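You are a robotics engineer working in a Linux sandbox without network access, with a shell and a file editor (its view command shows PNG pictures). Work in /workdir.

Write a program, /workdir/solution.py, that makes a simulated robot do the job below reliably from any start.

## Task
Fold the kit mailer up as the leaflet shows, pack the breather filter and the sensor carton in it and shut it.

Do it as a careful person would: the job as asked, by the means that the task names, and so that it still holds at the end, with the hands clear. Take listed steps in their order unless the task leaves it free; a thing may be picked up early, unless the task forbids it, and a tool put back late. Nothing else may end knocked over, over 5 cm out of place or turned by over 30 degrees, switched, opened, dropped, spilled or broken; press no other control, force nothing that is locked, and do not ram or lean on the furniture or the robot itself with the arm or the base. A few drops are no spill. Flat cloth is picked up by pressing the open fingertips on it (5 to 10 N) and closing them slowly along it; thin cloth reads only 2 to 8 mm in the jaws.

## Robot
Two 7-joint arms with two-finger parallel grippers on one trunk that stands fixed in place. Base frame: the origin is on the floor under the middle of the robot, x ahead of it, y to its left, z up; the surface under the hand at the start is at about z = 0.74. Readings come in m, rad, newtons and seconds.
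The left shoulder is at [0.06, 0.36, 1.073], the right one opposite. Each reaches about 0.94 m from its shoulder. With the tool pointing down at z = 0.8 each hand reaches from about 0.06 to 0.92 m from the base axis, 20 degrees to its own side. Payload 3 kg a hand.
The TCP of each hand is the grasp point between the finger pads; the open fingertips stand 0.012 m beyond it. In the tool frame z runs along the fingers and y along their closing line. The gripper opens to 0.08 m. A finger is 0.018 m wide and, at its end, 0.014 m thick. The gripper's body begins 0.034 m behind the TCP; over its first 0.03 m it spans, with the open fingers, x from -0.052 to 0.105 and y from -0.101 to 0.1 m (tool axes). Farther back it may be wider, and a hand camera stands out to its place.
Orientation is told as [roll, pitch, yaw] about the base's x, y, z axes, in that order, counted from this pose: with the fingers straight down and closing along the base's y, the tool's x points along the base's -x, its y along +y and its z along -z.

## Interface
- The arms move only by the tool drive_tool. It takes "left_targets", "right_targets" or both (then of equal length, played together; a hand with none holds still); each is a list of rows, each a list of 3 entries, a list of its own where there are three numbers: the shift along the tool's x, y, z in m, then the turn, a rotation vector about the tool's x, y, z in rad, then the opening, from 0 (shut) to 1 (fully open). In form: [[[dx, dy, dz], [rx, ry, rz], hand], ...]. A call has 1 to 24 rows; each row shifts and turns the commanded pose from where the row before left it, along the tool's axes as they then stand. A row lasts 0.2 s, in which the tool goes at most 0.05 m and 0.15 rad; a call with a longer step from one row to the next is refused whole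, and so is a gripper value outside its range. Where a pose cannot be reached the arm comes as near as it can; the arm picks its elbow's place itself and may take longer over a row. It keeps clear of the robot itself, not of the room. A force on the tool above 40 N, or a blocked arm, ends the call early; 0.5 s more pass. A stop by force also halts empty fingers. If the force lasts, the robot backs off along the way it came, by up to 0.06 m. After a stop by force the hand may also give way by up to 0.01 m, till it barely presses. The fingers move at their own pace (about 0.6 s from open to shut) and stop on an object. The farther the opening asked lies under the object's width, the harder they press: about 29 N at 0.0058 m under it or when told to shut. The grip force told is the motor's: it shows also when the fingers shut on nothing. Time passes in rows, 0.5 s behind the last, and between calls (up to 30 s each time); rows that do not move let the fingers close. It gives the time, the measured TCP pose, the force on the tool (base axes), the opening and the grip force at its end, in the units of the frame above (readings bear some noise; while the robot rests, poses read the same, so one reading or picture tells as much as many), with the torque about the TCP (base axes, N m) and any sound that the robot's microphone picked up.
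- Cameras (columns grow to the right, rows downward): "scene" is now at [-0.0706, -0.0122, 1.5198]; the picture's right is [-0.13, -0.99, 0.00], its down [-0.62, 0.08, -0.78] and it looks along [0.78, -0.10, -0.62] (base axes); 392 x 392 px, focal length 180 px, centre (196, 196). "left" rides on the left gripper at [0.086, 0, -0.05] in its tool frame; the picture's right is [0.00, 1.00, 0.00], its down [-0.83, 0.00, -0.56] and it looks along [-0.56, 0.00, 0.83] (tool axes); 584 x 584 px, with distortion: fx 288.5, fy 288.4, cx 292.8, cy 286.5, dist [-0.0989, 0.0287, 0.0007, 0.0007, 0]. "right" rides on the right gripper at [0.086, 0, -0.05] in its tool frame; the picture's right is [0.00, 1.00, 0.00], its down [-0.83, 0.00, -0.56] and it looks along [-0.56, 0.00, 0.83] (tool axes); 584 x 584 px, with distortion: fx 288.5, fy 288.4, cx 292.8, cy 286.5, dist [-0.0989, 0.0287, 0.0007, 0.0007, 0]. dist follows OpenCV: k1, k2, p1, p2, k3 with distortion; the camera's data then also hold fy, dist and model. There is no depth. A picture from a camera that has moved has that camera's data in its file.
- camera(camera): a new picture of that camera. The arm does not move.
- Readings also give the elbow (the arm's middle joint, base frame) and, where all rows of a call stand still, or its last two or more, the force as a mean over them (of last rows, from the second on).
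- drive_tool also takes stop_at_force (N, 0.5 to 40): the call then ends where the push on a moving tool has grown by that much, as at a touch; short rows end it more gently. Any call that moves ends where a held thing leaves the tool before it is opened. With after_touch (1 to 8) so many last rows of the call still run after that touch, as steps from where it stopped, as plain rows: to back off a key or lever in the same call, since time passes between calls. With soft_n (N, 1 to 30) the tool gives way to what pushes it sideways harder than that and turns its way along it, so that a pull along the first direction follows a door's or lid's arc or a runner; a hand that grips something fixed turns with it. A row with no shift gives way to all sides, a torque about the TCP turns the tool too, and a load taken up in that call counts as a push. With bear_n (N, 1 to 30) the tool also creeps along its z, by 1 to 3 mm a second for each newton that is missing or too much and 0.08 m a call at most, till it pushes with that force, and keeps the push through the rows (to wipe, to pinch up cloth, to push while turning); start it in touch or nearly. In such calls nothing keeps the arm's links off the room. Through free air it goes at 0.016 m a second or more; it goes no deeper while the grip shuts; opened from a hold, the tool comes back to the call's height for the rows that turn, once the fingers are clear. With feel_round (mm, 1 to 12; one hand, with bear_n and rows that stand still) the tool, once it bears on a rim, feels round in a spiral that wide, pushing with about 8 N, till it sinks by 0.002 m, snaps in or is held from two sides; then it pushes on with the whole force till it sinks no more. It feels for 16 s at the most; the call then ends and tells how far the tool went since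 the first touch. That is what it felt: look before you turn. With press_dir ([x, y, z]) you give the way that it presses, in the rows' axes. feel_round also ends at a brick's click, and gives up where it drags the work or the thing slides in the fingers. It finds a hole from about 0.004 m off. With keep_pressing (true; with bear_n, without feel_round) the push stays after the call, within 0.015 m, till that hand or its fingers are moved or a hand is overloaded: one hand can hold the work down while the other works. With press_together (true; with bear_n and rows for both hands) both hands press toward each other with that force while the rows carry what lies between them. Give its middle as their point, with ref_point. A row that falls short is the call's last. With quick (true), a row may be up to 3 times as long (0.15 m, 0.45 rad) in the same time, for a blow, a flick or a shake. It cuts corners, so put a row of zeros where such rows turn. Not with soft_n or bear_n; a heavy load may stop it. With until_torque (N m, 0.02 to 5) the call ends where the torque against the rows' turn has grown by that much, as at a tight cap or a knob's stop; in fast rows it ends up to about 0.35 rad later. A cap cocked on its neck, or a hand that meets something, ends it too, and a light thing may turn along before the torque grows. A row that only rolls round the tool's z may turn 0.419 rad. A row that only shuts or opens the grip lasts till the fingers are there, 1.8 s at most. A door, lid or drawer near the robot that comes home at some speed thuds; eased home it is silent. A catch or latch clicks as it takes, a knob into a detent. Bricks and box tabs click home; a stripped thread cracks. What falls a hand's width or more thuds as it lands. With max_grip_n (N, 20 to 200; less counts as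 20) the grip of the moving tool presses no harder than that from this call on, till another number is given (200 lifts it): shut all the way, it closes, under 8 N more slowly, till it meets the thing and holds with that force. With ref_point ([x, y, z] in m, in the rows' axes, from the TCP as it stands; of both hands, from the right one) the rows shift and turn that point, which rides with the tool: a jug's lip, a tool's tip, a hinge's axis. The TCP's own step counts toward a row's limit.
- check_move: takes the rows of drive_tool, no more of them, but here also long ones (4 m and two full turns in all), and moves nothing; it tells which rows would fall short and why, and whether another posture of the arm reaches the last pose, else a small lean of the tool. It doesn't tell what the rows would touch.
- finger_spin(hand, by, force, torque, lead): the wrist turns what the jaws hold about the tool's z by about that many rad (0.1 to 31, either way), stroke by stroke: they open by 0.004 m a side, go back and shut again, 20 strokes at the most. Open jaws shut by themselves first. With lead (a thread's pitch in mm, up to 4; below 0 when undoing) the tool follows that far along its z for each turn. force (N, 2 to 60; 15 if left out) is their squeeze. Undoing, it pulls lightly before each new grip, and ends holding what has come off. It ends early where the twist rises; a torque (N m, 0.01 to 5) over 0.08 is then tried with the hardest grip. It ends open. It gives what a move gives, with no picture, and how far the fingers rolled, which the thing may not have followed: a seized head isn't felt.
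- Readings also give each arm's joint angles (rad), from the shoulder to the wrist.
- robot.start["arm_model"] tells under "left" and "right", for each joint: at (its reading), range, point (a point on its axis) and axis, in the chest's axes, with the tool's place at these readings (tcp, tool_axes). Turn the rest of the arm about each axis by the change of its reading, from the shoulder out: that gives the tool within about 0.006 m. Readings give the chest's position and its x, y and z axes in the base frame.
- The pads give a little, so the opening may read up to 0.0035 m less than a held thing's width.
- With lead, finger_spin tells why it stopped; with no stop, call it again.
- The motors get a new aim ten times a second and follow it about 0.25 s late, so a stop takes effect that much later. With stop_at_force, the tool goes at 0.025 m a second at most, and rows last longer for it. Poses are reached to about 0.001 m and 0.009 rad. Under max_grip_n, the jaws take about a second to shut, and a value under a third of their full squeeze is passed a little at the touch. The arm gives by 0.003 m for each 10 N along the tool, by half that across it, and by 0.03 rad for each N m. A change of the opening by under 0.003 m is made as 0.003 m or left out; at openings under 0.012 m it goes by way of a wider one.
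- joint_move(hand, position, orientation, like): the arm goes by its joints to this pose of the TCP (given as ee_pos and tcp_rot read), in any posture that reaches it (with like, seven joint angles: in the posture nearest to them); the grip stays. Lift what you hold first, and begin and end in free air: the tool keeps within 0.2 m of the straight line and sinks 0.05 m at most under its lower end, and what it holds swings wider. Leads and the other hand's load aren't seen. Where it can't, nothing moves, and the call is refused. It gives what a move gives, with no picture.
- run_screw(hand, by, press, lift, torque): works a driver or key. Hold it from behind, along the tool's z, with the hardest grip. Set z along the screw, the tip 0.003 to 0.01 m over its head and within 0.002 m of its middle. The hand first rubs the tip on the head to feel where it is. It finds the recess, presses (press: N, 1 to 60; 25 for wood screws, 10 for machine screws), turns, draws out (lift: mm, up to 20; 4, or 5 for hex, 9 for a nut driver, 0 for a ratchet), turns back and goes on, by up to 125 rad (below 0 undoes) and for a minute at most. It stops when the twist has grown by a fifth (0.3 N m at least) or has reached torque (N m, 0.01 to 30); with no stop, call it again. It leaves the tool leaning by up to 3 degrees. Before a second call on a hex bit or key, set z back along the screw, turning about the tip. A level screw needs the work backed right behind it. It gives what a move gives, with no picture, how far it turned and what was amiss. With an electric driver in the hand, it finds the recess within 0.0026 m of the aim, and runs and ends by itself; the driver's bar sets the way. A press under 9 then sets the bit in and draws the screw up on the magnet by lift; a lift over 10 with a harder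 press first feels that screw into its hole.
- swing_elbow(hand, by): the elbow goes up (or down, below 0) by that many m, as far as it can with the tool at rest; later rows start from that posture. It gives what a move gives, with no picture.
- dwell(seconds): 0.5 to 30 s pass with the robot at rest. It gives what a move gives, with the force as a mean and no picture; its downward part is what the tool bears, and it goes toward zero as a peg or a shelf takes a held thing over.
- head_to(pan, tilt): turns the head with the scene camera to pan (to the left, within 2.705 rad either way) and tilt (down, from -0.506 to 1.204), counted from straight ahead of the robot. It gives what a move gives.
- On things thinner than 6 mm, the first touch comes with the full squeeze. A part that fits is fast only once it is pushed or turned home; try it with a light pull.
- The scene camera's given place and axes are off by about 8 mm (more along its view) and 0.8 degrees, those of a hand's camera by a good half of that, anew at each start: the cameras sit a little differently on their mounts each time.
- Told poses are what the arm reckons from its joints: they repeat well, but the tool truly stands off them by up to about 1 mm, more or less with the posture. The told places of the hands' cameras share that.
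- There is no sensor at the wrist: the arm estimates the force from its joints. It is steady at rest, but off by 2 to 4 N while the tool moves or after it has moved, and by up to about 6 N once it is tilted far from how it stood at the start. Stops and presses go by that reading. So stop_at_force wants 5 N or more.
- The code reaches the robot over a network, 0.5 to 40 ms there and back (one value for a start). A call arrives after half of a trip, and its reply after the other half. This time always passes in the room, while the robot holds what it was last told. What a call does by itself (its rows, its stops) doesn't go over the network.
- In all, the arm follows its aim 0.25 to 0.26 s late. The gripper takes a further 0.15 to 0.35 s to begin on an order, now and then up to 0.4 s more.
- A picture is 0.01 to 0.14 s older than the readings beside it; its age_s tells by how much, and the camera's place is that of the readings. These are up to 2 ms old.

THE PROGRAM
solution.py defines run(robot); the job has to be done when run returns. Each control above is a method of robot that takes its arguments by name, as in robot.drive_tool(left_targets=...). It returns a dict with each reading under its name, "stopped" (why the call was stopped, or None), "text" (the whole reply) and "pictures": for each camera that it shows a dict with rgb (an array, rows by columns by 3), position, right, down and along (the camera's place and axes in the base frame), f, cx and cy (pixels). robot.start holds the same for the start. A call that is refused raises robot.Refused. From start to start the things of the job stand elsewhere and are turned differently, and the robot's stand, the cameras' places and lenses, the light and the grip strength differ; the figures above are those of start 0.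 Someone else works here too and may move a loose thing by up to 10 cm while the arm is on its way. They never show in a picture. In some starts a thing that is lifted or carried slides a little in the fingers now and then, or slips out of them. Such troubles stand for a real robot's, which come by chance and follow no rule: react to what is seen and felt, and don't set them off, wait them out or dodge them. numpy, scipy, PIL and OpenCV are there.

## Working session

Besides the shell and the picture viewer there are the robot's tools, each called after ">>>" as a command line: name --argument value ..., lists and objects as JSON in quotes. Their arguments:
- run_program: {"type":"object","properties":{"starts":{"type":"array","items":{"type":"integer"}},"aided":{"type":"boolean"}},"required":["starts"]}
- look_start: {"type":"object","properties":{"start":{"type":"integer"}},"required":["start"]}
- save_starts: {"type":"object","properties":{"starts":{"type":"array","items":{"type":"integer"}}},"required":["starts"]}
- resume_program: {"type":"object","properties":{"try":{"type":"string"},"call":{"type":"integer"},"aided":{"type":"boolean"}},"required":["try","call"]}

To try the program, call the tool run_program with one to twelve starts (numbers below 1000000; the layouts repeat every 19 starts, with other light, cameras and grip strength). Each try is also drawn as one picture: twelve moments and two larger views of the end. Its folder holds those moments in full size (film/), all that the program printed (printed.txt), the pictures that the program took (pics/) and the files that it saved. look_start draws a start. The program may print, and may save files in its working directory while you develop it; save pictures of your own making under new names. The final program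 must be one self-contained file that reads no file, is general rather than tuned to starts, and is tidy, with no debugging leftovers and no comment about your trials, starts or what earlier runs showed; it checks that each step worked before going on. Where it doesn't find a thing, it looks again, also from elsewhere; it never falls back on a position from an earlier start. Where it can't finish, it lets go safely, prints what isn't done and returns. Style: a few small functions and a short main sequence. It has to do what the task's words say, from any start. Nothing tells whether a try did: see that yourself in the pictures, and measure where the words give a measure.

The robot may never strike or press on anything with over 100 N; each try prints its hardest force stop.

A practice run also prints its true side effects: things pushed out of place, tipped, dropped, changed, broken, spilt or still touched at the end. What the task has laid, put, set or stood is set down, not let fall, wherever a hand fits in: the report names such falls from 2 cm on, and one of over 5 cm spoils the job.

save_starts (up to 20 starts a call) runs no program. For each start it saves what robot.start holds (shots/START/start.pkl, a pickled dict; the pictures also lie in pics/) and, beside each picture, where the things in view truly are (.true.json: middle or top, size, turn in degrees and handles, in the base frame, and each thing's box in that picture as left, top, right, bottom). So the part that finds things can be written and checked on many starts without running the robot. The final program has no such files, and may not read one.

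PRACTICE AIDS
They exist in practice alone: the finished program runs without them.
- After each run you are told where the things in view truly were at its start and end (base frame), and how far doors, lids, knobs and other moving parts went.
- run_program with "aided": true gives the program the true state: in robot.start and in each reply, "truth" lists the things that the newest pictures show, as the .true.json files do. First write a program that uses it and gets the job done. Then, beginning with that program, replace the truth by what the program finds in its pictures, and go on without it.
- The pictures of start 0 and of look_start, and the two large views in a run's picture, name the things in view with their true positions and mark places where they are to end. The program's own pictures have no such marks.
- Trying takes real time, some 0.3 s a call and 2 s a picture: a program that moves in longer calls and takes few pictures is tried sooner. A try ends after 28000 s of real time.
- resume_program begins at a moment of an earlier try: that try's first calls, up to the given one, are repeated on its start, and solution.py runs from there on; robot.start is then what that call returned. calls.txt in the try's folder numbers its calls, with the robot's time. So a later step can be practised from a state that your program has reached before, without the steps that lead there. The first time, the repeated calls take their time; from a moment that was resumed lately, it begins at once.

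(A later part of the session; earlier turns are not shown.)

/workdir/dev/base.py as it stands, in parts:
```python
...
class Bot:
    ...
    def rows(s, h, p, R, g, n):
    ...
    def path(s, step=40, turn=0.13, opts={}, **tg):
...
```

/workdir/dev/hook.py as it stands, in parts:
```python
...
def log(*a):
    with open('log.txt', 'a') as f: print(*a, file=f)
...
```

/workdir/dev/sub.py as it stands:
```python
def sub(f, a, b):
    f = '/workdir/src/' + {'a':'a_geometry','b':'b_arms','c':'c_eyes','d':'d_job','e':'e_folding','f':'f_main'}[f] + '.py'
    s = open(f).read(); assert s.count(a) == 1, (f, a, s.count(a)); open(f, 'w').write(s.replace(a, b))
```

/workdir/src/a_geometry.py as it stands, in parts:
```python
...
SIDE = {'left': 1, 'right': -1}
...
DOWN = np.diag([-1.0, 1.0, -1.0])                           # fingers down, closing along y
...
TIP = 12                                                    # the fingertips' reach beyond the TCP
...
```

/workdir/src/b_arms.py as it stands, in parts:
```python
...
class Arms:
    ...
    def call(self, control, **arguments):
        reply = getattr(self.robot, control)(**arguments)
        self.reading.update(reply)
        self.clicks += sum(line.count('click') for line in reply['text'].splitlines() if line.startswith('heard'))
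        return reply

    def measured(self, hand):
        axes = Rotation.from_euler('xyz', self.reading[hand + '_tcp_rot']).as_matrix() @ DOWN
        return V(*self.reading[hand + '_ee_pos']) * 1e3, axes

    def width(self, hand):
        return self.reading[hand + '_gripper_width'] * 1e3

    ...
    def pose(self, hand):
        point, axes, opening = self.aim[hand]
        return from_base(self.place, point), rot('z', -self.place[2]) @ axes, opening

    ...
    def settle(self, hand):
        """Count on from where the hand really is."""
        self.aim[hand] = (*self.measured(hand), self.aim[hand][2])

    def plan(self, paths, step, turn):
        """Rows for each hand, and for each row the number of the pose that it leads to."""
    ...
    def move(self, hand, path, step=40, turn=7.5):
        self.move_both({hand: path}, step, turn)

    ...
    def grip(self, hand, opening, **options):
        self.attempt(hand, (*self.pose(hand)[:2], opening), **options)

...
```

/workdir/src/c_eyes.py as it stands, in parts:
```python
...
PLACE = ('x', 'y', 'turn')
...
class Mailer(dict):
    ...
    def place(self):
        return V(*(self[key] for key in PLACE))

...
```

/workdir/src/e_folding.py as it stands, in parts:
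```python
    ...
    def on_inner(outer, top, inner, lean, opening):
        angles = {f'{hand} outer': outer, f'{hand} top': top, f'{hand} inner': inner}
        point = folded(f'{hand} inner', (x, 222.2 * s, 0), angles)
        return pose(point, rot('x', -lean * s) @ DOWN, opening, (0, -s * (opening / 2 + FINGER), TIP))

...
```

>>> run_program --starts '[14,15,16,3,7,17]' --aided true

```text
start 14: the program ran to its end; ended at 548 s after 251 calls; force stops 0; side effects: none; picture: runs/123_start14/film.png
truly, at the start (base frame, m): kit mailer middle [0.463, -0.07, 0.741], turned -85.0 degrees; breather filter middle [0.706, 0.189, 0.76], turned -114.0 degrees; kit mailer inside top [0.467, -0.07, 0.743], turned -85.0 degrees; sensor carton middle [0.609, -0.325, 0.754], turned -123.0 degrees; kit mailer right inner wall middle [0.48, -0.279, 0.741], turned to 0.0 degrees (shut 90.0, open 0.0); kit mailer right wall top middle [0.477, -0.245, 0.741], turned to 0.0 degrees (shut 90.0, open 0.0); kit mailer right outer wall middle [0.474, -0.21, 0.741], turned to 0.0 degrees (shut 90.0, open 0.0); kit mailer right back ear middle [0.57, -0.197, 0.741], turned to 0.0 degrees (shut 90.0, open 0.0); kit mailer right front ear middle [0.377, -0.213, 0.741], turned to -0.0 degrees (shut 90.0, open 0.0); kit mailer right lid wing middle [0.668, -0.174, 0.741], turned to 0.0 degrees (shut 90.0, open 0.0); kit mailer back wall middle [0.56, -0.062, 0.741], turned to -0.0 degrees (shut 90.0, open 0.0); kit mailer left lid wing middle [0.648, 0.066, 0.741], turned to 0.0 degrees (shut 90.0, open 0.0); kit mailer front wall middle [0.365, -0.079, 0.741], turned to 0.0 degrees (shut 90.0, open 0.0); kit mailer left back ear middle [0.548, 0.072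, 0.741], turned to 0.0 degrees (shut 90.0, open 0.0); kit mailer lid middle [0.656, -0.054, 0.741], turned to 0.0 degrees (shut 90.0, open 0.0); kit mailer left inner wall middle [0.445, 0.138, 0.741], turned to 0.0 degrees (shut 90.0, open 0.0)
truly, at the end (base frame, m): kit mailer middle [0.507, 0.016, 0.741], turned -89.0 degrees; breather filter middle [0.603, 0.428, 0.76], turned -126.0 degrees; kit mailer inside top [0.511, 0.016, 0.743], turned -89.0 degrees; sensor carton middle [0.587, -0.43, 0.754], turned 180.0 degrees; kit mailer left lid wing middle [0.579, 0.138, 0.871], turned to 0.2 degrees (shut 90.0, open 0.0); kit mailer left inner wall middle [0.505, 0.226, 0.742], turned to 0.1 degrees (shut 90.0, open 0.0); kit mailer right lid wing middle [0.582, -0.103, 0.871], turned to -1.2 degrees (shut 90.0, open 0.0); kit mailer left wall top middle [0.505, 0.191, 0.742], turned to 0.1 degrees (shut 90.0, open 0.0); kit mailer left outer wall middle [0.506, 0.156, 0.742], turned to 0.3 degrees (shut 90.0, open 0.0); kit mailer left back ear middle [0.544, 0.125, 0.773], turned to 83.1 degrees (shut 90.0, open 0.0); kit mailer left front ear middle [0.47, 0.12, 0.772], turned to 91.6 degrees (shut 90.0, open 0.0); kit mailer right wall top middle [0.508, -0.089, 0.805], turned to 86.7 degrees (shut 90.0, open 0.0); kit mailer right outer wall middle [0.509, -0.092, 0.773], turned to 89.6 degrees (shut 90.0, open 0.0); kit mailer right back ear middle [0.546, -0.088, 0.773], turned to 89.6 degrees (shut 90.0, open 0.0); kit mailer right inner wall middle [0.508, -0.085, 0.774], turned to 92.7 degrees (shut 90.0, open 0.0); kit mailer tuck flap middle [0.586, 0.017, 0.962], turned to 1.3 degrees (shut 90.0, open 0.0)
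truly, parts that move: kit mailer right inner wall turns from 90 (shut) to 0 (open) degrees: 0 at the start, 0 to 103.3 on the way, 92.7 at the end; kit mailer right wall top turns from 90 (shut) to 0 (open) degrees: 0 at the start, -0.3 to 95.5 on the way, 86.7 at the end; kit mailer right outer wall turns from 90 (shut) to 0 (open) degrees: 0 at the start, -2.8 to 90.5 on the way, 89.6 at the end; kit mailer right back ear turns from 90 (shut) to 0 (open) degrees: 0 at the start, -41.4 to 153.2 on the way, 89.6 at the end; kit mailer right front ear turns from 90 (shut) to 0 (open) degrees: -0 at the start, -36.2 to 168.3 on the way, 89.6 at the end; kit mailer right lid wing turns from 90 (shut) to 0 (open) degrees: 0 at the start, -1.2 to 0.4 on the way, -1.2 at the end; kit mailer back wall turns from 90 (shut) to 0 (open) degrees: -0 at the start, -0.1 to 151.8 on the way, 87.9 at the end; kit mailer left lid wing turns from 90 (shut) to 0 (open) degrees: 0 at the start, 0 to 0.2 on the way, 0.2 at the end
lock the right side wall: a hand did not get to its place
lock the right side wall: the right wall stands half rolled
lock the right side wall: the right wall stands half rolled
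lock the right side wall: the right wall stands half rolled

start 15: the program ran to its end; ended at 604 s after 273 calls; force stops 0; side effects: none; picture: runs/123_start15/film.png
truly, at the start (base frame, m): kit mailer middle [0.517, -0.018, 0.741], turned -78.0 degrees; breather filter middle [0.718, 0.256, 0.76], turned -127.0 degrees; kit mailer inside top [0.521, -0.017, 0.743], turned -78.0 degrees; sensor carton middle [0.71, -0.196, 0.754], turned 59.0 degrees; kit mailer right inner wall middle [0.562, -0.222, 0.741], turned to 0.0 degrees (shut 90.0, open 0.0); kit mailer right wall top middle [0.555, -0.189, 0.741], turned to 0.0 degrees (shut 90.0, open 0.0); kit mailer right back ear middle [0.641, -0.129, 0.741], turned to 0.0 degrees (shut 90.0, open 0.0); kit mailer right outer wall middle [0.547, -0.155, 0.741], turned to 0.0 degrees (shut 90.0, open 0.0); kit mailer right lid wing middle [0.734, -0.094, 0.741], turned to 0.0 degrees (shut 90.0, open 0.0); kit mailer right front ear middle [0.452, -0.171, 0.741], turned to -0.0 degrees (shut 90.0, open 0.0); kit mailer left inner wall middle [0.472, 0.186, 0.741], turned to 0.0 degrees (shut 90.0, open 0.0); kit mailer left back ear middle [0.583, 0.134, 0.741], turned to 0.0 degrees (shut 90.0, open 0.0); kit mailer left lid wing middle [0.683, 0.142, 0.741], turned to 0.0 degrees (shut 90.0, open 0.0); kit mailer left wall top middle [0.48, 0.153, 0.741], turned to 0.0 degrees (shut 90.0, open 0.0); kit mailer left outer wall middle [0.487, 0.119, 0.741], turned to 0.0 degrees (shut 90.0, open 0.0); kit mailer back wall middle [0.613, 0.003, 0.741], turned to -0.0 degrees (shut 90.0, open 0.0)
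truly, at the end (base frame, m): kit mailer middle [0.524, 0.014, 0.741], turned -91.0 degrees; breather filter middle [0.59, 0.429, 0.76], turned -127.0 degrees; kit mailer inside top [0.528, 0.014, 0.743], turned -91.0 degrees; sensor carton middle [0.589, -0.431, 0.754], turned 0.0 degrees; kit mailer left lid wing middle [0.608, 0.134, 0.87], turned to 0.1 degrees (shut 90.0, open 0.0); kit mailer left inner wall middle [0.526, 0.223, 0.743], turned to -0.0 degrees (shut 90.0, open 0.0); kit mailer right lid wing middle [0.606, -0.108, 0.87], turned to -1.4 degrees (shut 90.0, open 0.0); kit mailer left wall top middle [0.525, 0.189, 0.742], turned to 0.1 degrees (shut 90.0, open 0.0); kit mailer right wall top middle [0.522, -0.133, 0.795], turned to 42.5 degrees (shut 90.0, open 0.0); kit mailer right inner wall middle [0.523, -0.103, 0.805], turned to 71.7 degrees (shut 90.0, open 0.0); kit mailer left outer wall middle [0.525, 0.154, 0.742], turned to 0.7 degrees (shut 90.0, open 0.0); kit mailer left back ear middle [0.565, 0.121, 0.775], turned to 85.4 degrees (shut 90.0, open 0.0); kit mailer left front ear middle [0.487, 0.119, 0.773], turned to 90.6 degrees (shut 90.0, open 0.0); kit mailer right outer wall middle [0.522, -0.114, 0.766], turned to 51.8 degrees (shut 90.0, open 0.0); kit mailer right back ear middle [0.563, -0.095, 0.775], turned to 82.9 degrees (shut 90.0, open 0.0); kit mailer right front ear middle [0.485, -0.091, 0.773], turned to 89.6 degrees (shut 90.0, open 0.0)
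truly, parts that move: kit mailer right inner wall turns from 90 (shut) to 0 (open) degrees: 0 at the start, 0 to 119.6 on the way, 71.7 at the end; kit mailer right wall top turns from 90 (shut) to 0 (open) degrees: 0 at the start, -0.3 to 76.4 on the way, 42.5 at the end; kit mailer right back ear turns from 90 (shut) to 0 (open) degrees: 0 at the start, -38 to 153 on the way, 82.9 at the end; kit mailer right outer wall turns from 90 (shut) to 0 (open) degrees: 0 at the start, -4.2 to 90.5 on the way, 51.8 at the end; kit mailer right lid wing turns from 90 (shut) to 0 (open) degrees: 0 at the start, -1.5 to 0.3 on the way, -1.4 at the end; kit mailer right front ear turns from 90 (shut) to 0 (open) degrees: -0 at the start, -33.9 to 170 on the way, 89.6 at the end; kit mailer left inner wall turns from 90 (shut) to 0 (open) degrees: 0 at the start, 0 to 0 on the way, -0 at the end; kit mailer left back ear turns from 90 (shut) to 0 (open) degrees: 0 at the start, -38 to 157 on the way, 85.4 at the end
lock the right side wall: the right tabs do not click
lock the right side wall: the right wall stands half rolled
lock the right side wall: the right wall stands half rolled
lock the right side wall: the right wall stands half rolled

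start 16: the program ran to its end; ended at 799 s after 370 calls; force stops 0; side effects: none; picture: runs/123_start16/film.png
truly, at the start (base frame, m): kit mailer middle [0.556, 0.07, 0.741], turned -81.0 degrees; breather filter middle [0.684, 0.32, 0.76], turned 79.0 degrees; kit mailer inside top [0.56, 0.071, 0.743], turned -81.0 degrees; sensor carton middle [0.723, -0.152, 0.754], turned -150.0 degrees; kit mailer left inner wall middle [0.523, 0.276, 0.741], turned to 0.0 degrees (shut 90.0, open 0.0); kit mailer left wall top middle [0.528, 0.243, 0.741], turned to 0.0 degrees (shut 90.0, open 0.0); kit mailer right inner wall middle [0.589, -0.137, 0.741], turned to 0.0 degrees (shut 90.0, open 0.0); kit mailer right wall top middle [0.583, -0.103, 0.741], turned to 0.0 degrees (shut 90.0, open 0.0); kit mailer left outer wall middle [0.533, 0.208, 0.741], turned to 0.0 degrees (shut 90.0, open 0.0); kit mailer right outer wall middle [0.578, -0.068, 0.741], turned to 0.0 degrees (shut 90.0, open 0.0); kit mailer left back ear middle [0.63, 0.218, 0.741], turned to 0.0 degrees (shut 90.0, open 0.0); kit mailer right back ear middle [0.672, -0.048, 0.741], turned to 0.0 degrees (shut 90.0, open 0.0); kit mailer left front ear middle [0.439, 0.188, 0.741], turned to -0.0 degrees (shut 90.0, open 0.0); kit mailer right front ear middle [0.481, -0.078, 0.741], turned to -0.0 degrees (shut 90.0, open 0.0); kit mailer left lid wing middle [0.73, 0.22, 0.741], turned to 0.0 degrees (shut 90.0, open 0.0); kit mailer right lid wing middle [0.768, -0.018, 0.741], turned to 0.0 degrees (shut 90.0, open 0.0)
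truly, at the end (base frame, m): kit mailer middle [0.535, 0.015, 0.741], turned -91.0 degrees; kit mailer left wall top middle [0.536, 0.12, 0.805], turned to 89.7 degrees (shut 90.0, open 0.0); kit mailer left outer wall middle [0.536, 0.124, 0.773], turned to 89.6 degrees (shut 90.0, open 0.0); kit mailer left inner wall middle [0.536, 0.117, 0.774], turned to 89.7 degrees (shut 90.0, open 0.0); kit mailer right wall top middle [0.534, -0.09, 0.805], turned to 89.0 degrees (shut 90.0, open 0.0); kit mailer right outer wall middle [0.534, -0.093, 0.773], turned to 89.6 degrees (shut 90.0, open 0.0); kit mailer right inner wall middle [0.534, -0.086, 0.774], turned to 90.3 degrees (shut 90.0, open 0.0); kit mailer lid middle [0.535, 0.015, 0.802], turned to 90.9 degrees (shut 90.0, open 0.0); kit mailer front wall middle [0.468, 0.016, 0.773], turned to 89.3 degrees (shut 90.0, open 0.0)
truly, parts that move: kit mailer left inner wall turns from 90 (shut) to 0 (open) degrees: 0 at the start, 0 to 107.5 on the way, 89.7 at the end; kit mailer left wall top turns from 90 (shut) to 0 (open) degrees: 0 at the start, 0 to 99.4 on the way, 89.7 at the end; kit mailer right inner wall turns from 90 (shut) to 0 (open) degrees: 0 at the start, 0 to 109.6 on the way, 90.3 at the end; kit mailer right wall top turns from 90 (shut) to 0 (open) degrees: 0 at the start, -0.3 to 98.9 on the way, 89 at the end; kit mailer left outer wall turns from 90 (shut) to 0 (open) degrees: 0 at the start, 0 to 90.4 on the way, 89.6 at the end; kit mailer right outer wall turns from 90 (shut) to 0 (open) degrees: 0 at the start, -6.6 to 90.5 on the way, 89.6 at the end; kit mailer left back ear turns from 90 (shut) to 0 (open) degrees: 0 at the start, -40.5 to 153.3 on the way, 89.6 at the end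; kit mailer right back ear turns from 90 (shut) to 0 (open) degrees: 0 at the start, -40.5 to 156.3 on the way, 89.6 at the end

start 3: the program ran to its end; ended at 791 s after 364 calls; force stops 0; side effects: none; picture: runs/123_start3/film.png
truly, at the start (base frame, m): kit mailer middle [0.417, -0.046, 0.741], turned -97.0 degrees; breather filter middle [0.649, 0.157, 0.76], turned 23.0 degrees; kit mailer inside top [0.421, -0.046, 0.743], turned -97.0 degrees; sensor carton middle [0.486, -0.415, 0.754], turned 47.0 degrees; kit mailer right back ear middle [0.497, -0.191, 0.741], turned to 0.0 degrees (shut 90.0, open 0.0); kit mailer right inner wall middle [0.392, -0.254, 0.741], turned to 0.0 degrees (shut 90.0, open 0.0); kit mailer right wall top middle [0.396, -0.219, 0.741], turned to 0.0 degrees (shut 90.0, open 0.0); kit mailer right outer wall middle [0.4, -0.185, 0.741], turned to 0.0 degrees (shut 90.0, open 0.0); kit mailer right lid wing middle [0.597, -0.189, 0.741], turned to 0.0 degrees (shut 90.0, open 0.0); kit mailer left lid wing middle [0.626, 0.051, 0.741], turned to 0.0 degrees (shut 90.0, open 0.0); kit mailer left back ear middle [0.529, 0.077, 0.741], turned to 0.0 degrees (shut 90.0, open 0.0); kit mailer right front ear middle [0.305, -0.168, 0.741], turned to -0.0 degrees (shut 90.0, open 0.0); kit mailer back wall middle [0.514, -0.058, 0.741], turned to -0.0 degrees (shut 90.0, open 0.0); kit mailer lid middle [0.61, -0.069, 0.741], turned to -0.0 degrees (shut 90.0, open 0.0); kit mailer left wall top middle [0.438, 0.128, 0.741], turned to 0.0 degrees (shut 90.0, open 0.0); kit mailer left inner wall middle [0.442, 0.162, 0.741], turned to 0.0 degrees (shut 90.0, open 0.0)
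truly, at the end (base frame, m): kit mailer middle [0.514, 0.02, 0.741], turned -90.0 degrees; kit mailer left wall top middle [0.514, 0.126, 0.805], turned to 89.9 degrees (shut 90.0, open 0.0); kit mailer left outer wall middle [0.514, 0.129, 0.773], turned to 89.6 degrees (shut 90.0, open 0.0); kit mailer left inner wall middle [0.514, 0.122, 0.773], turned to 89.4 degrees (shut 90.0, open 0.0); kit mailer right wall top middle [0.513, -0.085, 0.805], turned to 89.1 degrees (shut 90.0, open 0.0); kit mailer right outer wall middle [0.513, -0.088, 0.773], turned to 89.6 degrees (shut 90.0, open 0.0); kit mailer right inner wall middle [0.513, -0.081, 0.774], turned to 90.2 degrees (shut 90.0, open 0.0); kit mailer right lid wing middle [0.513, -0.075, 0.779], turned to 94.5 degrees (shut 90.0, open 0.0); kit mailer lid middle [0.514, 0.02, 0.802], turned to 91.0 degrees (shut 90.0, open 0.0); kit mailer back wall middle [0.58, 0.02, 0.773], turned to 91.0 degrees (shut 90.0, open 0.0); pen pot middle [0.91, 0.4, 0.789], turned -90.0 degrees; kit mailer front wall middle [0.447, 0.021, 0.773], turned to 89.3 degrees (shut 90.0, open 0.0)
truly, parts that move: kit mailer right back ear turns from 90 (shut) to 0 (open) degrees: 0 at the start, -40.7 to 155.2 on the way, 89.6 at the end; kit mailer right inner wall turns from 90 (shut) to 0 (open) degrees: 0 at the start, 0 to 104.1 on the way, 90.2 at the end; kit mailer right wall top turns from 90 (shut) to 0 (open) degrees: 0 at the start, -0.3 to 93.2 on the way, 89.1 at the end; kit mailer right outer wall turns from 90 (shut) to 0 (open) degrees: 0 at the start, -6.9 to 90.4 on the way, 89.6 at the end; kit mailer right lid wing turns from 90 (shut) to 0 (open) degrees: 0 at the start, -1.3 to 158.4 on the way,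 94.5 at the end; kit mailer left lid wing turns from 90 (shut) to 0 (open) degrees: 0 at the start, 0 to 155 on the way, 92.6 at the end; kit mailer left back ear turns from 90 (shut) to 0 (open) degrees: 0 at the start, -40.7 to 154 on the way, 89.6 at the end; kit mailer right front ear turns from 90 (shut) to 0 (open) degrees: -0 at the start, -39.7 to 167.5 on the way, 89.6 at the end

start 7: the program ran to its end; ended at 814 s after 367 calls; force stops 2, the hardest at 45 N; side effects: none; picture: runs/123_start7/film.png
truly, at the start (base frame, m): kit mailer middle [0.393, 0.014, 0.741], turned -118.0 degrees; breather filter middle [0.605, 0.224, 0.76], turned -116.0 degrees; kit mailer inside top [0.396, 0.012, 0.743], turned -118.0 degrees; sensor carton middle [0.591, -0.316, 0.754], turned -40.0 degrees; kit mailer tuck flap middle [0.645, -0.123, 0.741], turned to -0.0 degrees (shut 90.0, open 0.0); kit mailer right lid wing middle [0.508, -0.185, 0.741], turned to 0.0 degrees (shut 90.0, open 0.0); kit mailer left inner wall middle [0.492, 0.198, 0.741], turned to 0.0 degrees (shut 90.0, open 0.0); kit mailer left wall top middle [0.476, 0.168, 0.741], turned to 0.0 degrees (shut 90.0, open 0.0); kit mailer lid middle [0.564, -0.079, 0.741], turned to -0.0 degrees (shut 90.0, open 0.0); kit mailer left outer wall middle [0.459, 0.137, 0.741], turned to 0.0 degrees (shut 90.0, open 0.0); kit mailer left back ear middle [0.542, 0.087, 0.741], turned to 0.0 degrees (shut 90.0, open 0.0); kit mailer left front ear middle [0.372, 0.179, 0.741], turned to -0.0 degrees (shut 90.0, open 0.0); kit mailer right back ear middle [0.413, -0.151, 0.741], turned to 0.0 degrees (shut 90.0, open 0.0); kit mailer back wall middle [0.479, -0.033,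 0.741], turned to -0.0 degrees (shut 90.0, open 0.0); kit mailer left lid wing middle [0.622, 0.027, 0.741], turned to 0.0 degrees (shut 90.0, open 0.0); leaflet middle [0.844, 0.006, 0.873], turned -89.0 degrees
truly, at the end (base frame, m): kit mailer middle [0.523, 0.017, 0.741], turned -90.0 degrees; kit mailer left wall top middle [0.523, 0.122, 0.804], turned to 90.5 degrees (shut 90.0, open 0.0); kit mailer left outer wall middle [0.523, 0.125, 0.773], turned to 89.6 degrees (shut 90.0, open 0.0); kit mailer left inner wall middle [0.523, 0.118, 0.773], turned to 88.9 degrees (shut 90.0, open 0.0); kit mailer left lid wing middle [0.522, 0.112, 0.779], turned to 94.1 degrees (shut 90.0, open 0.0); kit mailer right wall top middle [0.523, -0.088, 0.805], turned to 88.0 degrees (shut 90.0, open 0.0); kit mailer right outer wall middle [0.523, -0.092, 0.773], turned to 89.6 degrees (shut 90.0, open 0.0); kit mailer right inner wall middle [0.523, -0.084, 0.774], turned to 91.3 degrees (shut 90.0, open 0.0); kit mailer right lid wing middle [0.523, -0.078, 0.779], turned to 95.4 degrees (shut 90.0, open 0.0); clipboard middle [0.84, -0.46, 0.749], turned -85.0 degrees; kit mailer lid middle [0.523, 0.017, 0.802], turned to 90.9 degrees (shut 90.0, open 0.0); kit mailer front wall middle [0.456, 0.017, 0.773], turned to 89.2 degrees (shut 90.0, open 0.0)
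truly, parts that move: kit mailer tuck flap turns from 90 (shut) to 0 (open) degrees: -0 at the start, -13.9 to 121.5 on the way, 88.7 at the end; kit mailer right lid wing turns from 90 (shut) to 0 (open) degrees: 0 at the start, -1.3 to 160.2 on the way, 95.4 at the end; kit mailer left inner wall turns from 90 (shut) to 0 (open) degrees: 0 at the start, 0 to 108.5 on the way, 88.9 at the end; kit mailer left wall top turns from 90 (shut) to 0 (open) degrees: 0 at the start, 0 to 99.3 on the way, 90.5 at the end; kit mailer lid turns from 90 (shut) to 0 (open) degrees: -0 at the start, -15.2 to 90.9 on the way, 90.9 at the end; kit mailer left outer wall turns from 90 (shut) to 0 (open) degrees: 0 at the start, 0 to 90.4 on the way, 89.6 at the end; kit mailer left back ear turns from 90 (shut) to 0 (open) degrees: 0 at the start, -40.1 to 155.7 on the way, 89.6 at the end; kit mailer left front ear turns from 90 (shut) to 0 (open) degrees: -0 at the start, -37.9 to 167.1 on the way, 89.6 at the end

start 17: the program ran to its end; ended at 804 s after 364 calls; force stops 0; side effects: none; picture: runs/123_start17/film.png
truly, at the start (base frame, m): kit mailer middle [0.47, -0.099, 0.741], turned 35.0 degrees; breather filter middle [0.738, 0.15, 0.76], turned -76.0 degrees; kit mailer inside top [0.467, -0.095, 0.743], turned 35.0 degrees; sensor carton middle [0.493, -0.381, 0.754], turned 135.0 degrees; kit mailer right inner wall middle [0.641, 0.021, 0.741], turned to 0.0 degrees (shut 90.0, open 0.0); kit mailer right back ear middle [0.525, 0.058, 0.741], turned to 0.0 degrees (shut 90.0, open 0.0); kit mailer right lid wing middle [0.457, 0.131, 0.741], turned to 0.0 degrees (shut 90.0, open 0.0); kit mailer right wall top middle [0.613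, 0.001, 0.741], turned to 0.0 degrees (shut 90.0, open 0.0); kit mailer left front ear middle [0.414, -0.255, 0.741], turned to -0.0 degrees (shut 90.0, open 0.0); kit mailer right outer wall middle [0.584, -0.019, 0.741], turned to 0.0 degrees (shut 90.0, open 0.0); kit mailer front wall middle [0.525, -0.179, 0.741], turned to 0.0 degrees (shut 90.0, open 0.0); label roll middle [0.93, 0.31, 0.77], turned -90.0 degrees; kit mailer left outer wall middle [0.355, -0.179, 0.741], turned to 0.0 degrees (shut 90.0, open 0.0); kit mailer left wall top middle [0.326, -0.198, 0.741], turned to 0.0 degrees (shut 90.0, open 0.0); kit mailer right front ear middle [0.635, -0.101, 0.741], turned to -0.0 degrees (shut 90.0, open 0.0); kit mailer left inner wall middle [0.298, -0.218, 0.741], turned to 0.0 degrees (shut 90.0, open 0.0)
truly, at the end (base frame, m): kit mailer middle [0.527, 0.018, 0.741], turned -89.0 degrees; kit mailer left wall top middle [0.525, 0.123, 0.805], turned to 89.7 degrees (shut 90.0, open 0.0); kit mailer left outer wall middle [0.525, 0.126, 0.773], turned to 89.6 degrees (shut 90.0, open 0.0); kit mailer left inner wall middle [0.526, 0.119, 0.774], turned to 89.6 degrees (shut 90.0, open 0.0); kit mailer right wall top middle [0.529, -0.087, 0.805], turned to 89.9 degrees (shut 90.0, open 0.0); kit mailer right outer wall middle [0.529, -0.091, 0.773], turned to 89.6 degrees (shut 90.0, open 0.0); kit mailer right inner wall middle [0.528, -0.083, 0.773], turned to 89.4 degrees (shut 90.0, open 0.0); kit mailer right lid wing middle [0.528, -0.077, 0.779], turned to 94.3 degrees (shut 90.0, open 0.0); kit mailer lid middle [0.527, 0.018, 0.802], turned to 90.9 degrees (shut 90.0, open 0.0); clipboard middle [0.84, -0.51, 0.749], turned -85.0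 degrees; kit mailer front wall middle [0.46, 0.017, 0.773], turned to 89.2 degrees (shut 90.0, open 0.0); kit mailer back wall middle [0.593, 0.019, 0.773], turned to 91.1 degrees (shut 90.0, open 0.0)
truly, parts that move: kit mailer right inner wall turns from 90 (shut) to 0 (open) degrees: 0 at the start, 0 to 102.9 on the way, 89.4 at the end; kit mailer right back ear turns from 90 (shut) to 0 (open) degrees: 0 at the start, -42.7 to 153.3 on the way, 89.6 at the end; kit mailer right lid wing turns from 90 (shut) to 0 (open) degrees: 0 at the start, -1.1 to 158.1 on the way, 94.3 at the end; kit mailer right wall top turns from 90 (shut) to 0 (open) degrees: 0 at the start, -0.3 to 96.9 on the way, 89.9 at the end; kit mailer left front ear turns from 90 (shut) to 0 (open) degrees: -0 at the start, -40.4 to 165.5 on the way, 89.6 at the end; kit mailer right outer wall turns from 90 (shut) to 0 (open) degrees: 0 at the start, -5.7 to 90.5 on the way, 89.6 at the end; kit mailer front wall turns from 90 (shut) to 0 (open) degrees: 0 at the start, 0 to 151.7 on the way, 89.2 at the end; kit mailer left outer wall turns from 90 (shut) to 0 (open) degrees: 0 at the start, 0 to 90.4 on the way, 89.6 at the end
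```

```bash
cd /workdir; ./sm 6 'LOOK.*lw' 170
```

```text
# runs/123_start14
  220 ! seat_tabs:979 right hand out of reach, approached as far as the arm can: row 1 (row 1: the arm can't take that pose from this posture; short by 0.0 m and 0.052 ra
PRINT lock the right side wall: a hand did not get to its place
PRINT lock the right side wall: the right wall stands half rolled
PRINT lock the right side wall: the right wall stands half rolled
PRINT lock the right side wall: the right wall stands half rolled
== 8 lock the right side wall call 193 t=411
# runs/123_start15
PRINT lock the right side wall: the right tabs do not click
PRINT lock the right side wall: the right wall stands half rolled
PRINT lock the right side wall: the right wall stands half rolled
PRINT lock the right side wall: the right wall stands half rolled
== 8 lock the right side wall call 193 t=408
# runs/123_start16
  347 LOOK [522.5  15.2  -0.7] err [-1.7  0.2 -0. ] lid=-2(-2) flap=41(41) lw=96(95) rw=95(95) n=614 5s
DONE 799.4 {'li': 90, 'lt': 90, 'ri': 90, 'rt': 89, 'lo': 90, 'ro': 90, 'lbe': 90, 'rbe': 90, 'lfe': 90, 'rfe': 90, 'lw': 95, 'rw': 95, 'back': 91, 'front': 89, 'lid': 91
== 14 shut the lid call 347 t=748
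# runs/123_start17
  341 LOOK [515.5  17.5   0.9] err [-0.1  0.5  0.1] lid=-0(-2) flap=41(41) lw=95(95) rw=96(94) n=481 5s
DONE 804.5 {'ri': 89, 'rbe': 90, 'rw': 94, 'rt': 90, 'lfe': 90, 'ro': 90, 'front': 89, 'lo': 90, 'lt': 90, 'rfe': 90, 'li': 90, 'flap': 89, 'lid': 91, 'back': 91, 'lw': 9
== 14 shut the lid call 341 t=754
# runs/123_start3
  341 LOOK [500.9  19.1  -0.1] err [-1.3 -0.7 -0.1] lid=-1(-2) flap=40(40) lw=94(93) rw=95(95) n=585 5s
DONE 791.2 {'rbe': 90, 'ri': 90, 'rt': 89, 'ro': 90, 'rw': 94, 'lw': 93, 'lbe': 90, 'rfe': 90, 'back': 91, 'lid': 91, 'lt': 90, 'li': 89, 'lo': 90, 'lfe': 90, 'front': 89
== 14 shut the lid call 341 t=739
# runs/123_start7
  216 ! roll_side:965 stopped in row 8 (right hand): the force on the tool passed its limit at 45 N 
  217 ! roll_side:965 stopped in row 4 (right hand): the force on the tool passed its limit at 43 N 
  344 LOOK [507.5  16.3   0.2] err [-0.9 -1.1 -0.1] lid=-2(-2) flap=40(40) lw=94(94) rw=97(96) n=581 5s
DONE 813.7 {'flap': 89, 'rw': 95, 'li': 89, 'lt': 90, 'lid': 91, 'lo': 90, 'lbe': 90, 'lfe': 90, 'rbe': 90, 'back': 91, 'lw': 94, 'ri': 91, 'rt': 88, 'ro': 90, 'front': 8
== 14 shut the lid call 344 t=761
```

```bash
cd /workdir; for s in 14 15; do echo "#$s"; sed -n '/== 8 /,/WITHDRAW/p' runs/123_start$s/log.txt | cut -c1-150 | sed 's/NEAR.*//' | head -42; done; echo '#7'; sed -n '/== 8 /,/== 9/p' runs/123_start7/log.txt | grep -v true_up | cut -c1-150; sed -n 218,224p runs/123_start14/calls.txt;  sed -n 955,985p solution.py
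```

```text
#14
== 8 lock the right side wall call 193 t=411
  196 true_up_back:927 rbe=89 r[  28. -106.   41.] F[-3.  1.  2.] w3/42
  197 true_up_back:928 back=81 r[  23. -106.   38.] F[ 2. -2. 12.] w3/41
  198 true_up_back:930 back=73 r[  25. -105.   43.] F[-6. -4. 32.] w3/40 
  199 true_up_back:931 back=92 @[509.6  16.    1.2] r[  19. -105.   27.] F[-2.  2.  6.] w3/41
  202 true_up_back:934 rbe=84 back=87 r[  18. -105.   29.] F[ 0. -1.  0.] 
  203 true_up_back:935 lid=-2 r[   0. -107.  100.] F[ 0. -2.  0.]
  207 LOOK [505.8  15.4   0.8] err [-2.  -0.6  0.2] back=85(86) lid=-1(-2) n=293 2s
  209 roll_side:958 back=83 front=82 @[505.4  17.6   0.7] t7 l[-67.  65.  57.] F[ 3.  0. -2.] w3/40 r[ -36. -269.    1.] F[ 1. -3.  1.]
  211 roll_side:960 ro=4 front=90 l[-67.  66.  39.] F[-4.  2. 15.] w3/41 r[ -36. -252.    5.] F[ 1. -2. -1.]
  212 roll_side:961 ri=6 rt=7 ro=74 rbe=86 r[ -36. -140.  115.] F[ 0. -2. -1.]
  213 roll_side:962 rt=11 ro=90 rbe=90 r[ -36. -106.  108.] F[ 1. -5. -0.]
  214 roll_side:963 rt=16 r[ -36. -133.  108.] F[-0. -0.  1.]
  215 roll_side:964 ri=13 rt=74 r[ -36. -102.   70.] F[-1. -2.  4.]
  216 roll_side:965 ri=44 rt=96 r[-37. -95.  29.] F[-0.  1.  3.]
  217 roll_side:966 ri=85 rt=82 rfe=90 back=86 @[506.4  14.4   0.3] r[ -37. -102.   26.] F[-0.  7.  1.] w18/11
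  218 seat_tabs:976 ri=103 rt=77 r[ -37. -105.   26.] F[ 1.  6. -4.] w9/41
  219 ! seat_tabs:978 heard: click, click
  219 seat_tabs:978 ri=97 rt=83 r[ -36. -107.   25.] F[0. 2. 6.] w11/41
  220 ! seat_tabs:979 right hand out of reach, approached as far as the arm can: row 1 (row 1: the arm can't take that pose from this posture; short b
  221 seat_tabs:981 ri=93 rt=87 r[ -36. -104.   20.] F[-6. -4. 29.]
  224 stand_by:881 @[507.3  16.5   0.6] r[ -32. -277.  129.] F[0. 2. 0.]
  225 LOOK [505.8  15.4   0.8] err [-1.4 -1.   0.2] lid=-1(-2) n=293 0s
PRINT lock the right side wall: a hand did not get to its place
  225 WITHDRAW
#15
== 8 lock the right side wall call 193 t=408
  196 true_up_back:927 rbe=89 r[  28. -106.   43.] F[-1. -0.  2.] w3/22
  197 true_up_back:928 back=83 r[  21. -106.   37.] F[-4. -1. 10.] w3/22
  198 true_up_back:930 back=74 r[  24. -105.   42.] F[-7. -5. 27.] w3/22 
  199 true_up_back:931 back=92 @[528.4  13.2  -0.2] r[  19. -105.   27.] F[-2.  3.  5.] w3/22
  202 true_up_back:934 rbe=83 back=86 r[  18. -106.   30.] F[-1. -1. -1.] 
  203 true_up_back:935 lid=-2 r[  -0. -107.  100.] F[-0. -0.  0.]
  207 LOOK [526.2  12.5  -0.8] err [-0.4 -0.7  0. ] back=85(86) lid=-0(-2) n=323 2s
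  209 roll_side:958 back=82 front=82 @[524.   14.8  -0.5] t8 l[-68.  64.  58.] F[ 1. -2. -1.] w3/22 r[ -36. -269.    2.] F[-2. -2.  1.]
  211 roll_side:960 ro=4 front=90 l[-67.  63.  39.] F[ 0.  4. 12.] w3/22 r[ -35. -252.    6.] F[-1. -5. -1.]
  212 roll_side:961 ri=6 rt=7 rbe=86 ro=74 r[ -37. -141.  116.] F[-1. -4.  1.]
  213 roll_side:962 rt=11 rbe=91 ro=90 r[ -37. -106.  109.] F[ 1. -5.  0.]
  214 roll_side:963 rt=15 r[ -37. -134.  110.] F[-0. -1.  1.]
  215 roll_side:964 ri=13 rt=71 rbe=95 r[ -37. -102.   72.] F[-1. -2.  3.]
  216 roll_side:965 ri=63 rt=76 rbe=89 r[-37. -96.  31.] F[-1. -1.  4.]
  217 ! roll_side:966 stopped in row 18 (right hand): the held thing left the tool
  217 roll_side:966 ri=103 rt=69 rfe=90 @[525.4  11.8  -0.8] r[ -37. -104.   27.] F[-2.  1. -1.]
  219 seat_tabs:976 ri=113 r[ -36. -105.   28.] F[-0.  2. -5.] w10/22
  220 seat_tabs:978 ri=107 rt=73 r[ -35. -106.   25.] F[-3. -1.  4.] w12/22
  221 seat_tabs:979 rt=68 r[ -35. -106.   26.] F[ 1. -1. -0.]
  222 seat_tabs:976 ri=119 rt=60 r[ -35. -105.   28.] F[-1.  0. -6.] w9/22
  223 seat_tabs:978 ri=108 rt=72 r[ -34. -107.   25.] F[-3.  0.  8.] w13/22
  224 seat_tabs:979 rt=67 r[ -35. -107.   25.] F[-1. -1.  0.]
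  225 seat_tabs:976 ri=119 rt=60 r[ -35. -105.   25.] F[-2.  4. -2.] w9/22
  226 seat_tabs:978 ri=108 rt=72 r[ -35. -107.   25.] F[-1.  1.  2.] w13/22
  227 seat_tabs:979 rt=68 r[ -35. -108.   23.] F[-2.  0.  1.]
  228 seat_tabs:976 ri=120 rt=60 r[ -35. -105.   28.] F[-2.  0. -6.] w10/22
  229 seat_tabs:978 ri=110 rt=70 r[ -35. -107.   25.] F[-2.  1.  2.] w12/22
  231 seat_tabs:976 ri=120 rt=60 r[ -35. -105.   28.] F[-0.  2. -6.] w10/22
  232 seat_tabs:978 ri=109 rt=71 r[ -35. -108.   25.] F[-3.  2.  3.] w13/22
  233 seat_tabs:979 rt=67 r[ -35. -107.   24.] F[-1.  1.  1.]
  234 seat_tabs:976 ri=119 rt=60 r[ -36. -105.   25.] F[-0.  3. -4.] w9/22
  235 seat_tabs:978 ri=110 rt=70 r[ -35. -107.   25.] F[-3.  1.  4.] w13/22
  236 seat_tabs:979 rt=67 r[ -35. -108.   24.] F[-1.  0.  1.]
  237 seat_tabs:976 ri=120 rt=60 r[ -36. -105.   29.] F[-1.  1. -6.] w10/22
  238 seat_tabs:978 ri=111 rt=69 r[ -35. -107.   26.] F[-4.  1.  3.] w12/22
  239 seat_tabs:979 rt=65 r[ -35. -106.   26.] F[-1. -0.  1.]
  240 seat_tabs:976 ri=120 rt=60 r[ -35. -105.   29.] F[-2.  2. -5.] w10/22
  241 seat_tabs:978 ri=109 rt=71 r[ -35. -108.   26.] F[-2.  2.  0.] w13/22
  242 seat_tabs:979 rt=68 r[ -35. -109.   25.] F[-2. -0.  0.]
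  243 seat_tabs:976 ri=119 rt=60 r[ -36. -105.   26.] F[-1.  4.  1.] w9/22
  244 seat_tabs:978 ri=109 rt=71 r[ -35. -107.   26.] F[-3. -0.  1.] w13/22
#7
== 8 lock the right side wall call 193 t=420
  204 stand_by:881 @[512.7  16.   -0.1] r[ -30. -273.  139.] F[-1. -0. -0.]
  207 LOOK [511.4  14.9   0. ] err [-1.4 -1.1  0. ] back=86(86) lid=-2(-2) n=296 2s
  209 roll_side:958 back=82 front=82 @[510.   17.6   0.1] t8 l[-67.  62.  60.] F[-1.  0. -2.] w3/27 r[ -35. -269.    2.] F[-1. -1. -0.]
  211 roll_side:960 ro=2 front=90 l[-67.  62.  40.] F[-5.  5.  9.] w3/27 r[ -34. -252.    6.] F[-2. -3. -2.]
  212 roll_side:961 ri=14 rt=34 ro=56 r[ -34. -141.  116.] F[ 1. -2.  0.]
  213 roll_side:962 rt=57 ro=61 r[ -34. -106.  109.] F[-0. -1.  2.]
  215 roll_side:964 rbe=88 ri=20 rt=81 ro=72 r[ -33. -102.   73.] F[-1.  2.  5.]
  216 ! roll_side:965 stopped in row 8 (right hand): the force on the tool passed its limit at 45 N 
  216 roll_side:965 rbe=110 back=86 ri=71 rt=44 ro=89 r[-33. -88.  51.] F[2. 1. 5.]
  217 ! roll_side:965 stopped in row 4 (right hand): the force on the tool passed its limit at 43 N 
  217 roll_side:965 rbe=89 rt=53 ro=81 @[512.4  16.6   0.3] l[-66.  61.  39.] F[-4.  2. -1.] w3/27 r[-31. -89.  47.] F[-1. -2.  5.]
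  218 roll_side:965 ri=87 ro=86 l[-67.  61.  39.] F[-3. -1.  9.] w3/26 r[-36. -94.  28.] F[0. 1. 3.]
  219 roll_side:966 ri=96 rt=75 ro=89 r[ -36. -101.   25.] F[1. 3. 0.]
  220 seat_tabs:976 ri=114 rt=66 r[ -36. -104.   27.] F[ 1.  1. -3.] w9/27
  221 ! seat_tabs:978 heard: click, click
  221 seat_tabs:978 ri=101 rt=80 r[ -35. -106.   25.] F[-1. -3.  9.] w12/27
  223 seat_tabs:981 ri=91 rt=89 r[ -36. -103.   19.] F[-7. -2. 27.]
  224 seat_tabs:982 @[510.2  16.2   0. ] r[ -36. -105.   23.] F[ 1. -1.  0.]
  229 LOOK [509.1  15.9   0.1] err [-1.1 -0.3  0.1] lid=-4(-2) n=243 2s
== 9 lock the left side wall call 229 t=501
218 469.8 s drive_tool
219 472.7 s drive_tool
220 474.7 s drive_tool
221 478.8 s drive_tool
222 480.4 s drive_tool
223 481.9 s drive_tool
224 483.6 s drive_tool
    crease = (x, s * WALL_Y)
    holding = arms.pose(OTHER[hand])
    arms.move(hand, [shifted(catching(0, 12), 60 * UP), shifted(catching(0, 12), 12 * UP)])
    arms.move_both({hand: catching(0, 12), OTHER[hand]: shifted(holding, 23 * UP)}, 3)
    arms.move(hand, catching(0, -4), 2)
    arms.move_both({hand: catching(7, -5), OTHER[hand]: holding}, 3)
    arms.move(hand, [catching(a, -6) for a in range(12, 81, 4)], 10)
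    arms.move(hand, [on_inner(78, 17, 15, 10, 0), on_inner(86, 19, 17, 0, 0)], 8)
    arms.move(hand, on_inner(86, 19, 17, 0, 56), 5)
    arms.move(hand, [on_inner(91, a, a, 0, 56) for a in (24, 30, 35, 40, 44.5)], 8)
    arms.move(hand, [inner_pad(68, 55, 56), inner_pad(66, 30, 56)], 6)
    arms.move(hand, [inner_pad(111 - opening, 26, opening) for opening in (48, 40, 32, 24, 16)], 1.5)


def seat_tabs(arms, hand, x):
    """Squeeze the rolled wall flat, rock the hand to work its two tabs down till they click, and press on its top."""
    def at(height, opening, lean=0):
        return pose((x, 104.7 * s, height + 9), rot('x', lean * s) @ DOWN, opening, (0, 0, TIP - 9))

    s = SIDE[hand]
    for rise, lean in ((4, 11), (4, 14), (0, 14)) * 3:
        arms.move(hand, [at(25, 0, -3), at(25 + rise, 0, -3)], 0.6)
        if abs(arms.width(hand) - 3 * CARD) < 2:
            arms.move(hand, [at(25, 0), at(22.5, 0, lean)], 1, 1.5)
            arms.grip(hand, 18)
            if arms.clicks >= 2:
                arms.move(hand, [at(25, 26), at(10, 26)], 1)
                arms.move(hand, at(24, 40), 3)
                arms.nudge(hand, 70 * UP)
                return
    raise Failed(f'the {hand} tabs do not click')
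```

```bash
cd /workdir; python3 - <<'E'
import sys; sys.path.insert(0,'/workdir/dev')
from sub import sub
sub('b', """        rows, leads_to = self.plan(paths, step, turn)
        for first in range(0, len(leads_to), 24):
            reply = self.call('drive_tool', **{h + '_targets': rows[h][first:first + 24] for h in paths}, **options)
""", """        rows, leads_to = self.plan(paths, step, turn)
        told = ''
        for first in range(0, len(leads_to), 24):
            reply = self.call('drive_tool', **{h + '_targets': rows[h][first:first + 24] for h in paths}, **options)
            told += reply['text']
            for hand in paths:
                if f'{hand} hand out of reach' in told:
                    self.settle(hand)
""")
sub('b', "np.linalg.norm(self.measured(h)[0] - self.aim[h][0]) < 18", "np.linalg.norm(self.measured(h)[0] - paths[h][-1][0]) < 18")
sub('e', """    if mailer[creases[0]] > 25:
""", """    if mailer[creases[0]] > 80:
        return
    if mailer[creases[0]] > 25:
""")
sub('e', """    arms.move(hand, on_inner(86, 19, 17, 0, 56), 5)
    arms.move(hand, [on_inner(91, a, a, 0, 56) for a in (24, 30, 35, 40, 44.5)], 8)
    arms.move(hand, [inner_pad(68, 55, 56), inner_pad(66, 30, 56)], 6)
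""", """    arms.move(hand, on_inner(86, 19, 17, 0, 78), 8)
    arms.move(hand, [on_inner(91, a, a, 0, 78) for a in (24, 30, 35, 40, 44.5)], 8)
    arms.move(hand, [inner_pad(68, 54, 78), inner_pad(68, 50, 52)], 5)
    arms.move(hand, inner_pad(66, 30, 52), 6)
""")
E
cat > dev/x.py <<'E'
def seat_only(job, hand):
    arms = job.arms
    job.mailer.update(zip(PLACE, (526.2, 12.5, -0.8))); arms.place = job.mailer.place(); arms.settle(hand); arms.aim[hand] = (*arms.aim[hand][:2], 56)
    s, x = SIDE[hand], -35
    def inner_pad(y, height, opening):
        return pose((x, s * y, height), DOWN, opening, (0, -s * opening / 2, TIP))
    def at(height, opening):
        return pose((x, 104.7 * s, height), DOWN, opening)
    arms.move(hand, [inner_pad(111 - opening, 26, opening) for opening in (48, 40, 32, 24, 16)], 1.5)
    arms.move(hand, at(25, 11.5), 0.6)
    for z in (22, 19, 16, 13, 10):
        arms.move(hand, at(z, 11.5), 1); log('   w', arms.width(hand))
    arms.grip(hand, 0)
    arms.grip(hand, 26)
    arms.move(hand, at(24, 40), 3)
STEPS = STEPS[:8] + (('side', seat_only, 'right'),) + STEPS[9:]
E
./mk2 from=123_start15:8 v=side last=9 extra=dev/x.py
```

```text
resume at call 193
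```

>>> resume_program --try "123_start15" --call 216 --aided true

```text
start 15: the program ran to its end; ended at 477 s after 10 calls; force stops 0; side effects: sk box front is still touched; sk box right inner is still touched; picture: runs/124_start15/film.png
truly, at the start (base frame, m): kit mailer middle [0.517, -0.018, 0.741], turned -78.0 degrees; breather filter middle [0.718, 0.256, 0.76], turned -127.0 degrees; kit mailer inside top [0.521, -0.017, 0.743], turned -78.0 degrees; sensor carton middle [0.71, -0.196, 0.754], turned 59.0 degrees; kit mailer right inner wall middle [0.562, -0.222, 0.741], turned to 0.0 degrees (shut 90.0, open 0.0); kit mailer right wall top middle [0.555, -0.189, 0.741], turned to 0.0 degrees (shut 90.0, open 0.0); kit mailer right back ear middle [0.641, -0.129, 0.741], turned to 0.0 degrees (shut 90.0, open 0.0); kit mailer right outer wall middle [0.547, -0.155, 0.741], turned to 0.0 degrees (shut 90.0, open 0.0); kit mailer right lid wing middle [0.734, -0.094, 0.741], turned to 0.0 degrees (shut 90.0, open 0.0); kit mailer right front ear middle [0.452, -0.171, 0.741], turned to -0.0 degrees (shut 90.0, open 0.0); kit mailer left inner wall middle [0.472, 0.186, 0.741], turned to 0.0 degrees (shut 90.0, open 0.0); kit mailer left back ear middle [0.583, 0.134, 0.741], turned to 0.0 degrees (shut 90.0, open 0.0); kit mailer left lid wing middle [0.683, 0.142, 0.741], turned to 0.0 degrees (shut 90.0, open 0.0); kit mailer left wall top middle [0.48, 0.153, 0.741], turned to 0.0 degrees (shut 90.0, open 0.0); kit mailer left outer wall middle [0.487, 0.119, 0.741], turned to 0.0 degrees (shut 90.0, open 0.0); kit mailer back wall middle [0.613, 0.003, 0.741], turned to -0.0 degrees (shut 90.0, open 0.0)
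truly, at the end (base frame, m): kit mailer middle [0.525, 0.013, 0.742], turned -91.0 degrees; breather filter middle [0.59, 0.429, 0.76], turned -127.0 degrees; kit mailer inside top [0.529, 0.013, 0.743], turned -91.0 degrees; sensor carton middle [0.589, -0.431, 0.754], turned 0.0 degrees; kit mailer right front ear middle [0.487, -0.091, 0.772], turned to 89.5 degrees (shut 90.0, open 0.0); kit mailer right outer wall middle [0.524, -0.096, 0.773], turned to 88.5 degrees (shut 90.0, open 0.0); kit mailer right inner wall middle [0.524, -0.079, 0.778], turned to 86.1 degrees (shut 90.0, open 0.0); kit mailer right wall top middle [0.524, -0.093, 0.806], turned to 73.9 degrees (shut 90.0, open 0.0); kit mailer left front ear middle [0.49, 0.118, 0.772], turned to 90.6 degrees (shut 90.0, open 0.0); kit mailer front wall middle [0.459, 0.014, 0.773], turned to 89.7 degrees (shut 90.0, open 0.0); kit mailer right back ear middle [0.564, -0.092, 0.774], turned to 89.4 degrees (shut 90.0, open 0.0); kit mailer left outer wall middle [0.527, 0.153, 0.742], turned to 0.2 degrees (shut 90.0, open 0.0); kit mailer left back ear middle [0.566, 0.12, 0.774], turned to 85.5 degrees (shut 90.0, open 0.0); kit mailer left wall top middle [0.528, 0.188, 0.742], turned to 0.1 degrees (shut 90.0, open 0.0); kit mailer back wall middle [0.595, 0.013, 0.773], turned to 84.7 degrees (shut 90.0, open 0.0); kit mailer right lid wing middle [0.605, -0.108, 0.87], turned to -1.4 degrees (shut 90.0, open 0.0)
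truly, parts that move: kit mailer right inner wall turns from 90 (shut) to 0 (open) degrees: 0 at the start, 0 to 104.2 on the way, 86.1 at the end; kit mailer right wall top turns from 90 (shut) to 0 (open) degrees: 0 at the start, -0.3 to 79.8 on the way, 73.9 at the end; kit mailer right back ear turns from 90 (shut) to 0 (open) degrees: 0 at the start, -38 to 153 on the way, 89.4 at the end; kit mailer right outer wall turns from 90 (shut) to 0 (open) degrees: 0 at the start, -4.2 to 90.5 on the way, 88.5 at the end; kit mailer right lid wing turns from 90 (shut) to 0 (open) degrees: 0 at the start, -1.5 to 0.3 on the way, -1.4 at the end; kit mailer right front ear turns from 90 (shut) to 0 (open) degrees: -0 at the start, -33.9 to 170 on the way, 89.5 at the end; kit mailer left inner wall turns from 90 (shut) to 0 (open) degrees: 0 at the start, 0 to 0 on the way, -0 at the end; kit mailer left back ear turns from 90 (shut) to 0 (open) degrees: 0 at the start, -38 to 157 on the way, 85.5 at the end
```

```bash
cd /workdir; ./lg 1 180
```

```text
runs/124_start15
== 8 side call 193 t=460
  194 seat_only:1288 ri=89 rt=80 rfe=90 @[525.4  13.4  -0.7] r[ -36. -101.   26.] F[-0.  3.  1.] w18/6
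  195 seat_only:1289 ri=104 rt=71 r[ -35. -103.   27.] F[-2.  2.  5.] w13/5
  196 seat_only:1291 r[ -35. -103.   25.] F[-3.  1.  8.] w13/5
   w 13.100000000000001
  197 seat_only:1291 r[ -34. -103.   22.] F[-0.  1.  9.] w13/6
   w 13.2
  198 seat_only:1291 r[ -34. -103.   22.] F[-1. -0. 15.] w13/5
   w 13.2
  199 seat_only:1291 r[ -34. -103.   22.] F[-4. -2. 22.] w13/6
   w 13.2
  200 seat_only:1291 r[ -34. -103.   22.] F[-7. -4. 32.] w13/5
   w 13.299999999999999
  201 seat_only:1292 r[ -34. -103.   22.] F[-7. -5. 34.] w13/23 NEAR r.body/ri -12
  202 seat_only:1293 ri=100 r[ -34. -104.   23.] F[-2.  1.  1.] NEAR r.body/ri -12
  203 seat_only:1294 ri=86 rt=74 r[ -36. -104.   24.] F[-2. -1.  0.]
== 9 lock the left side wall call 203 t=477
```

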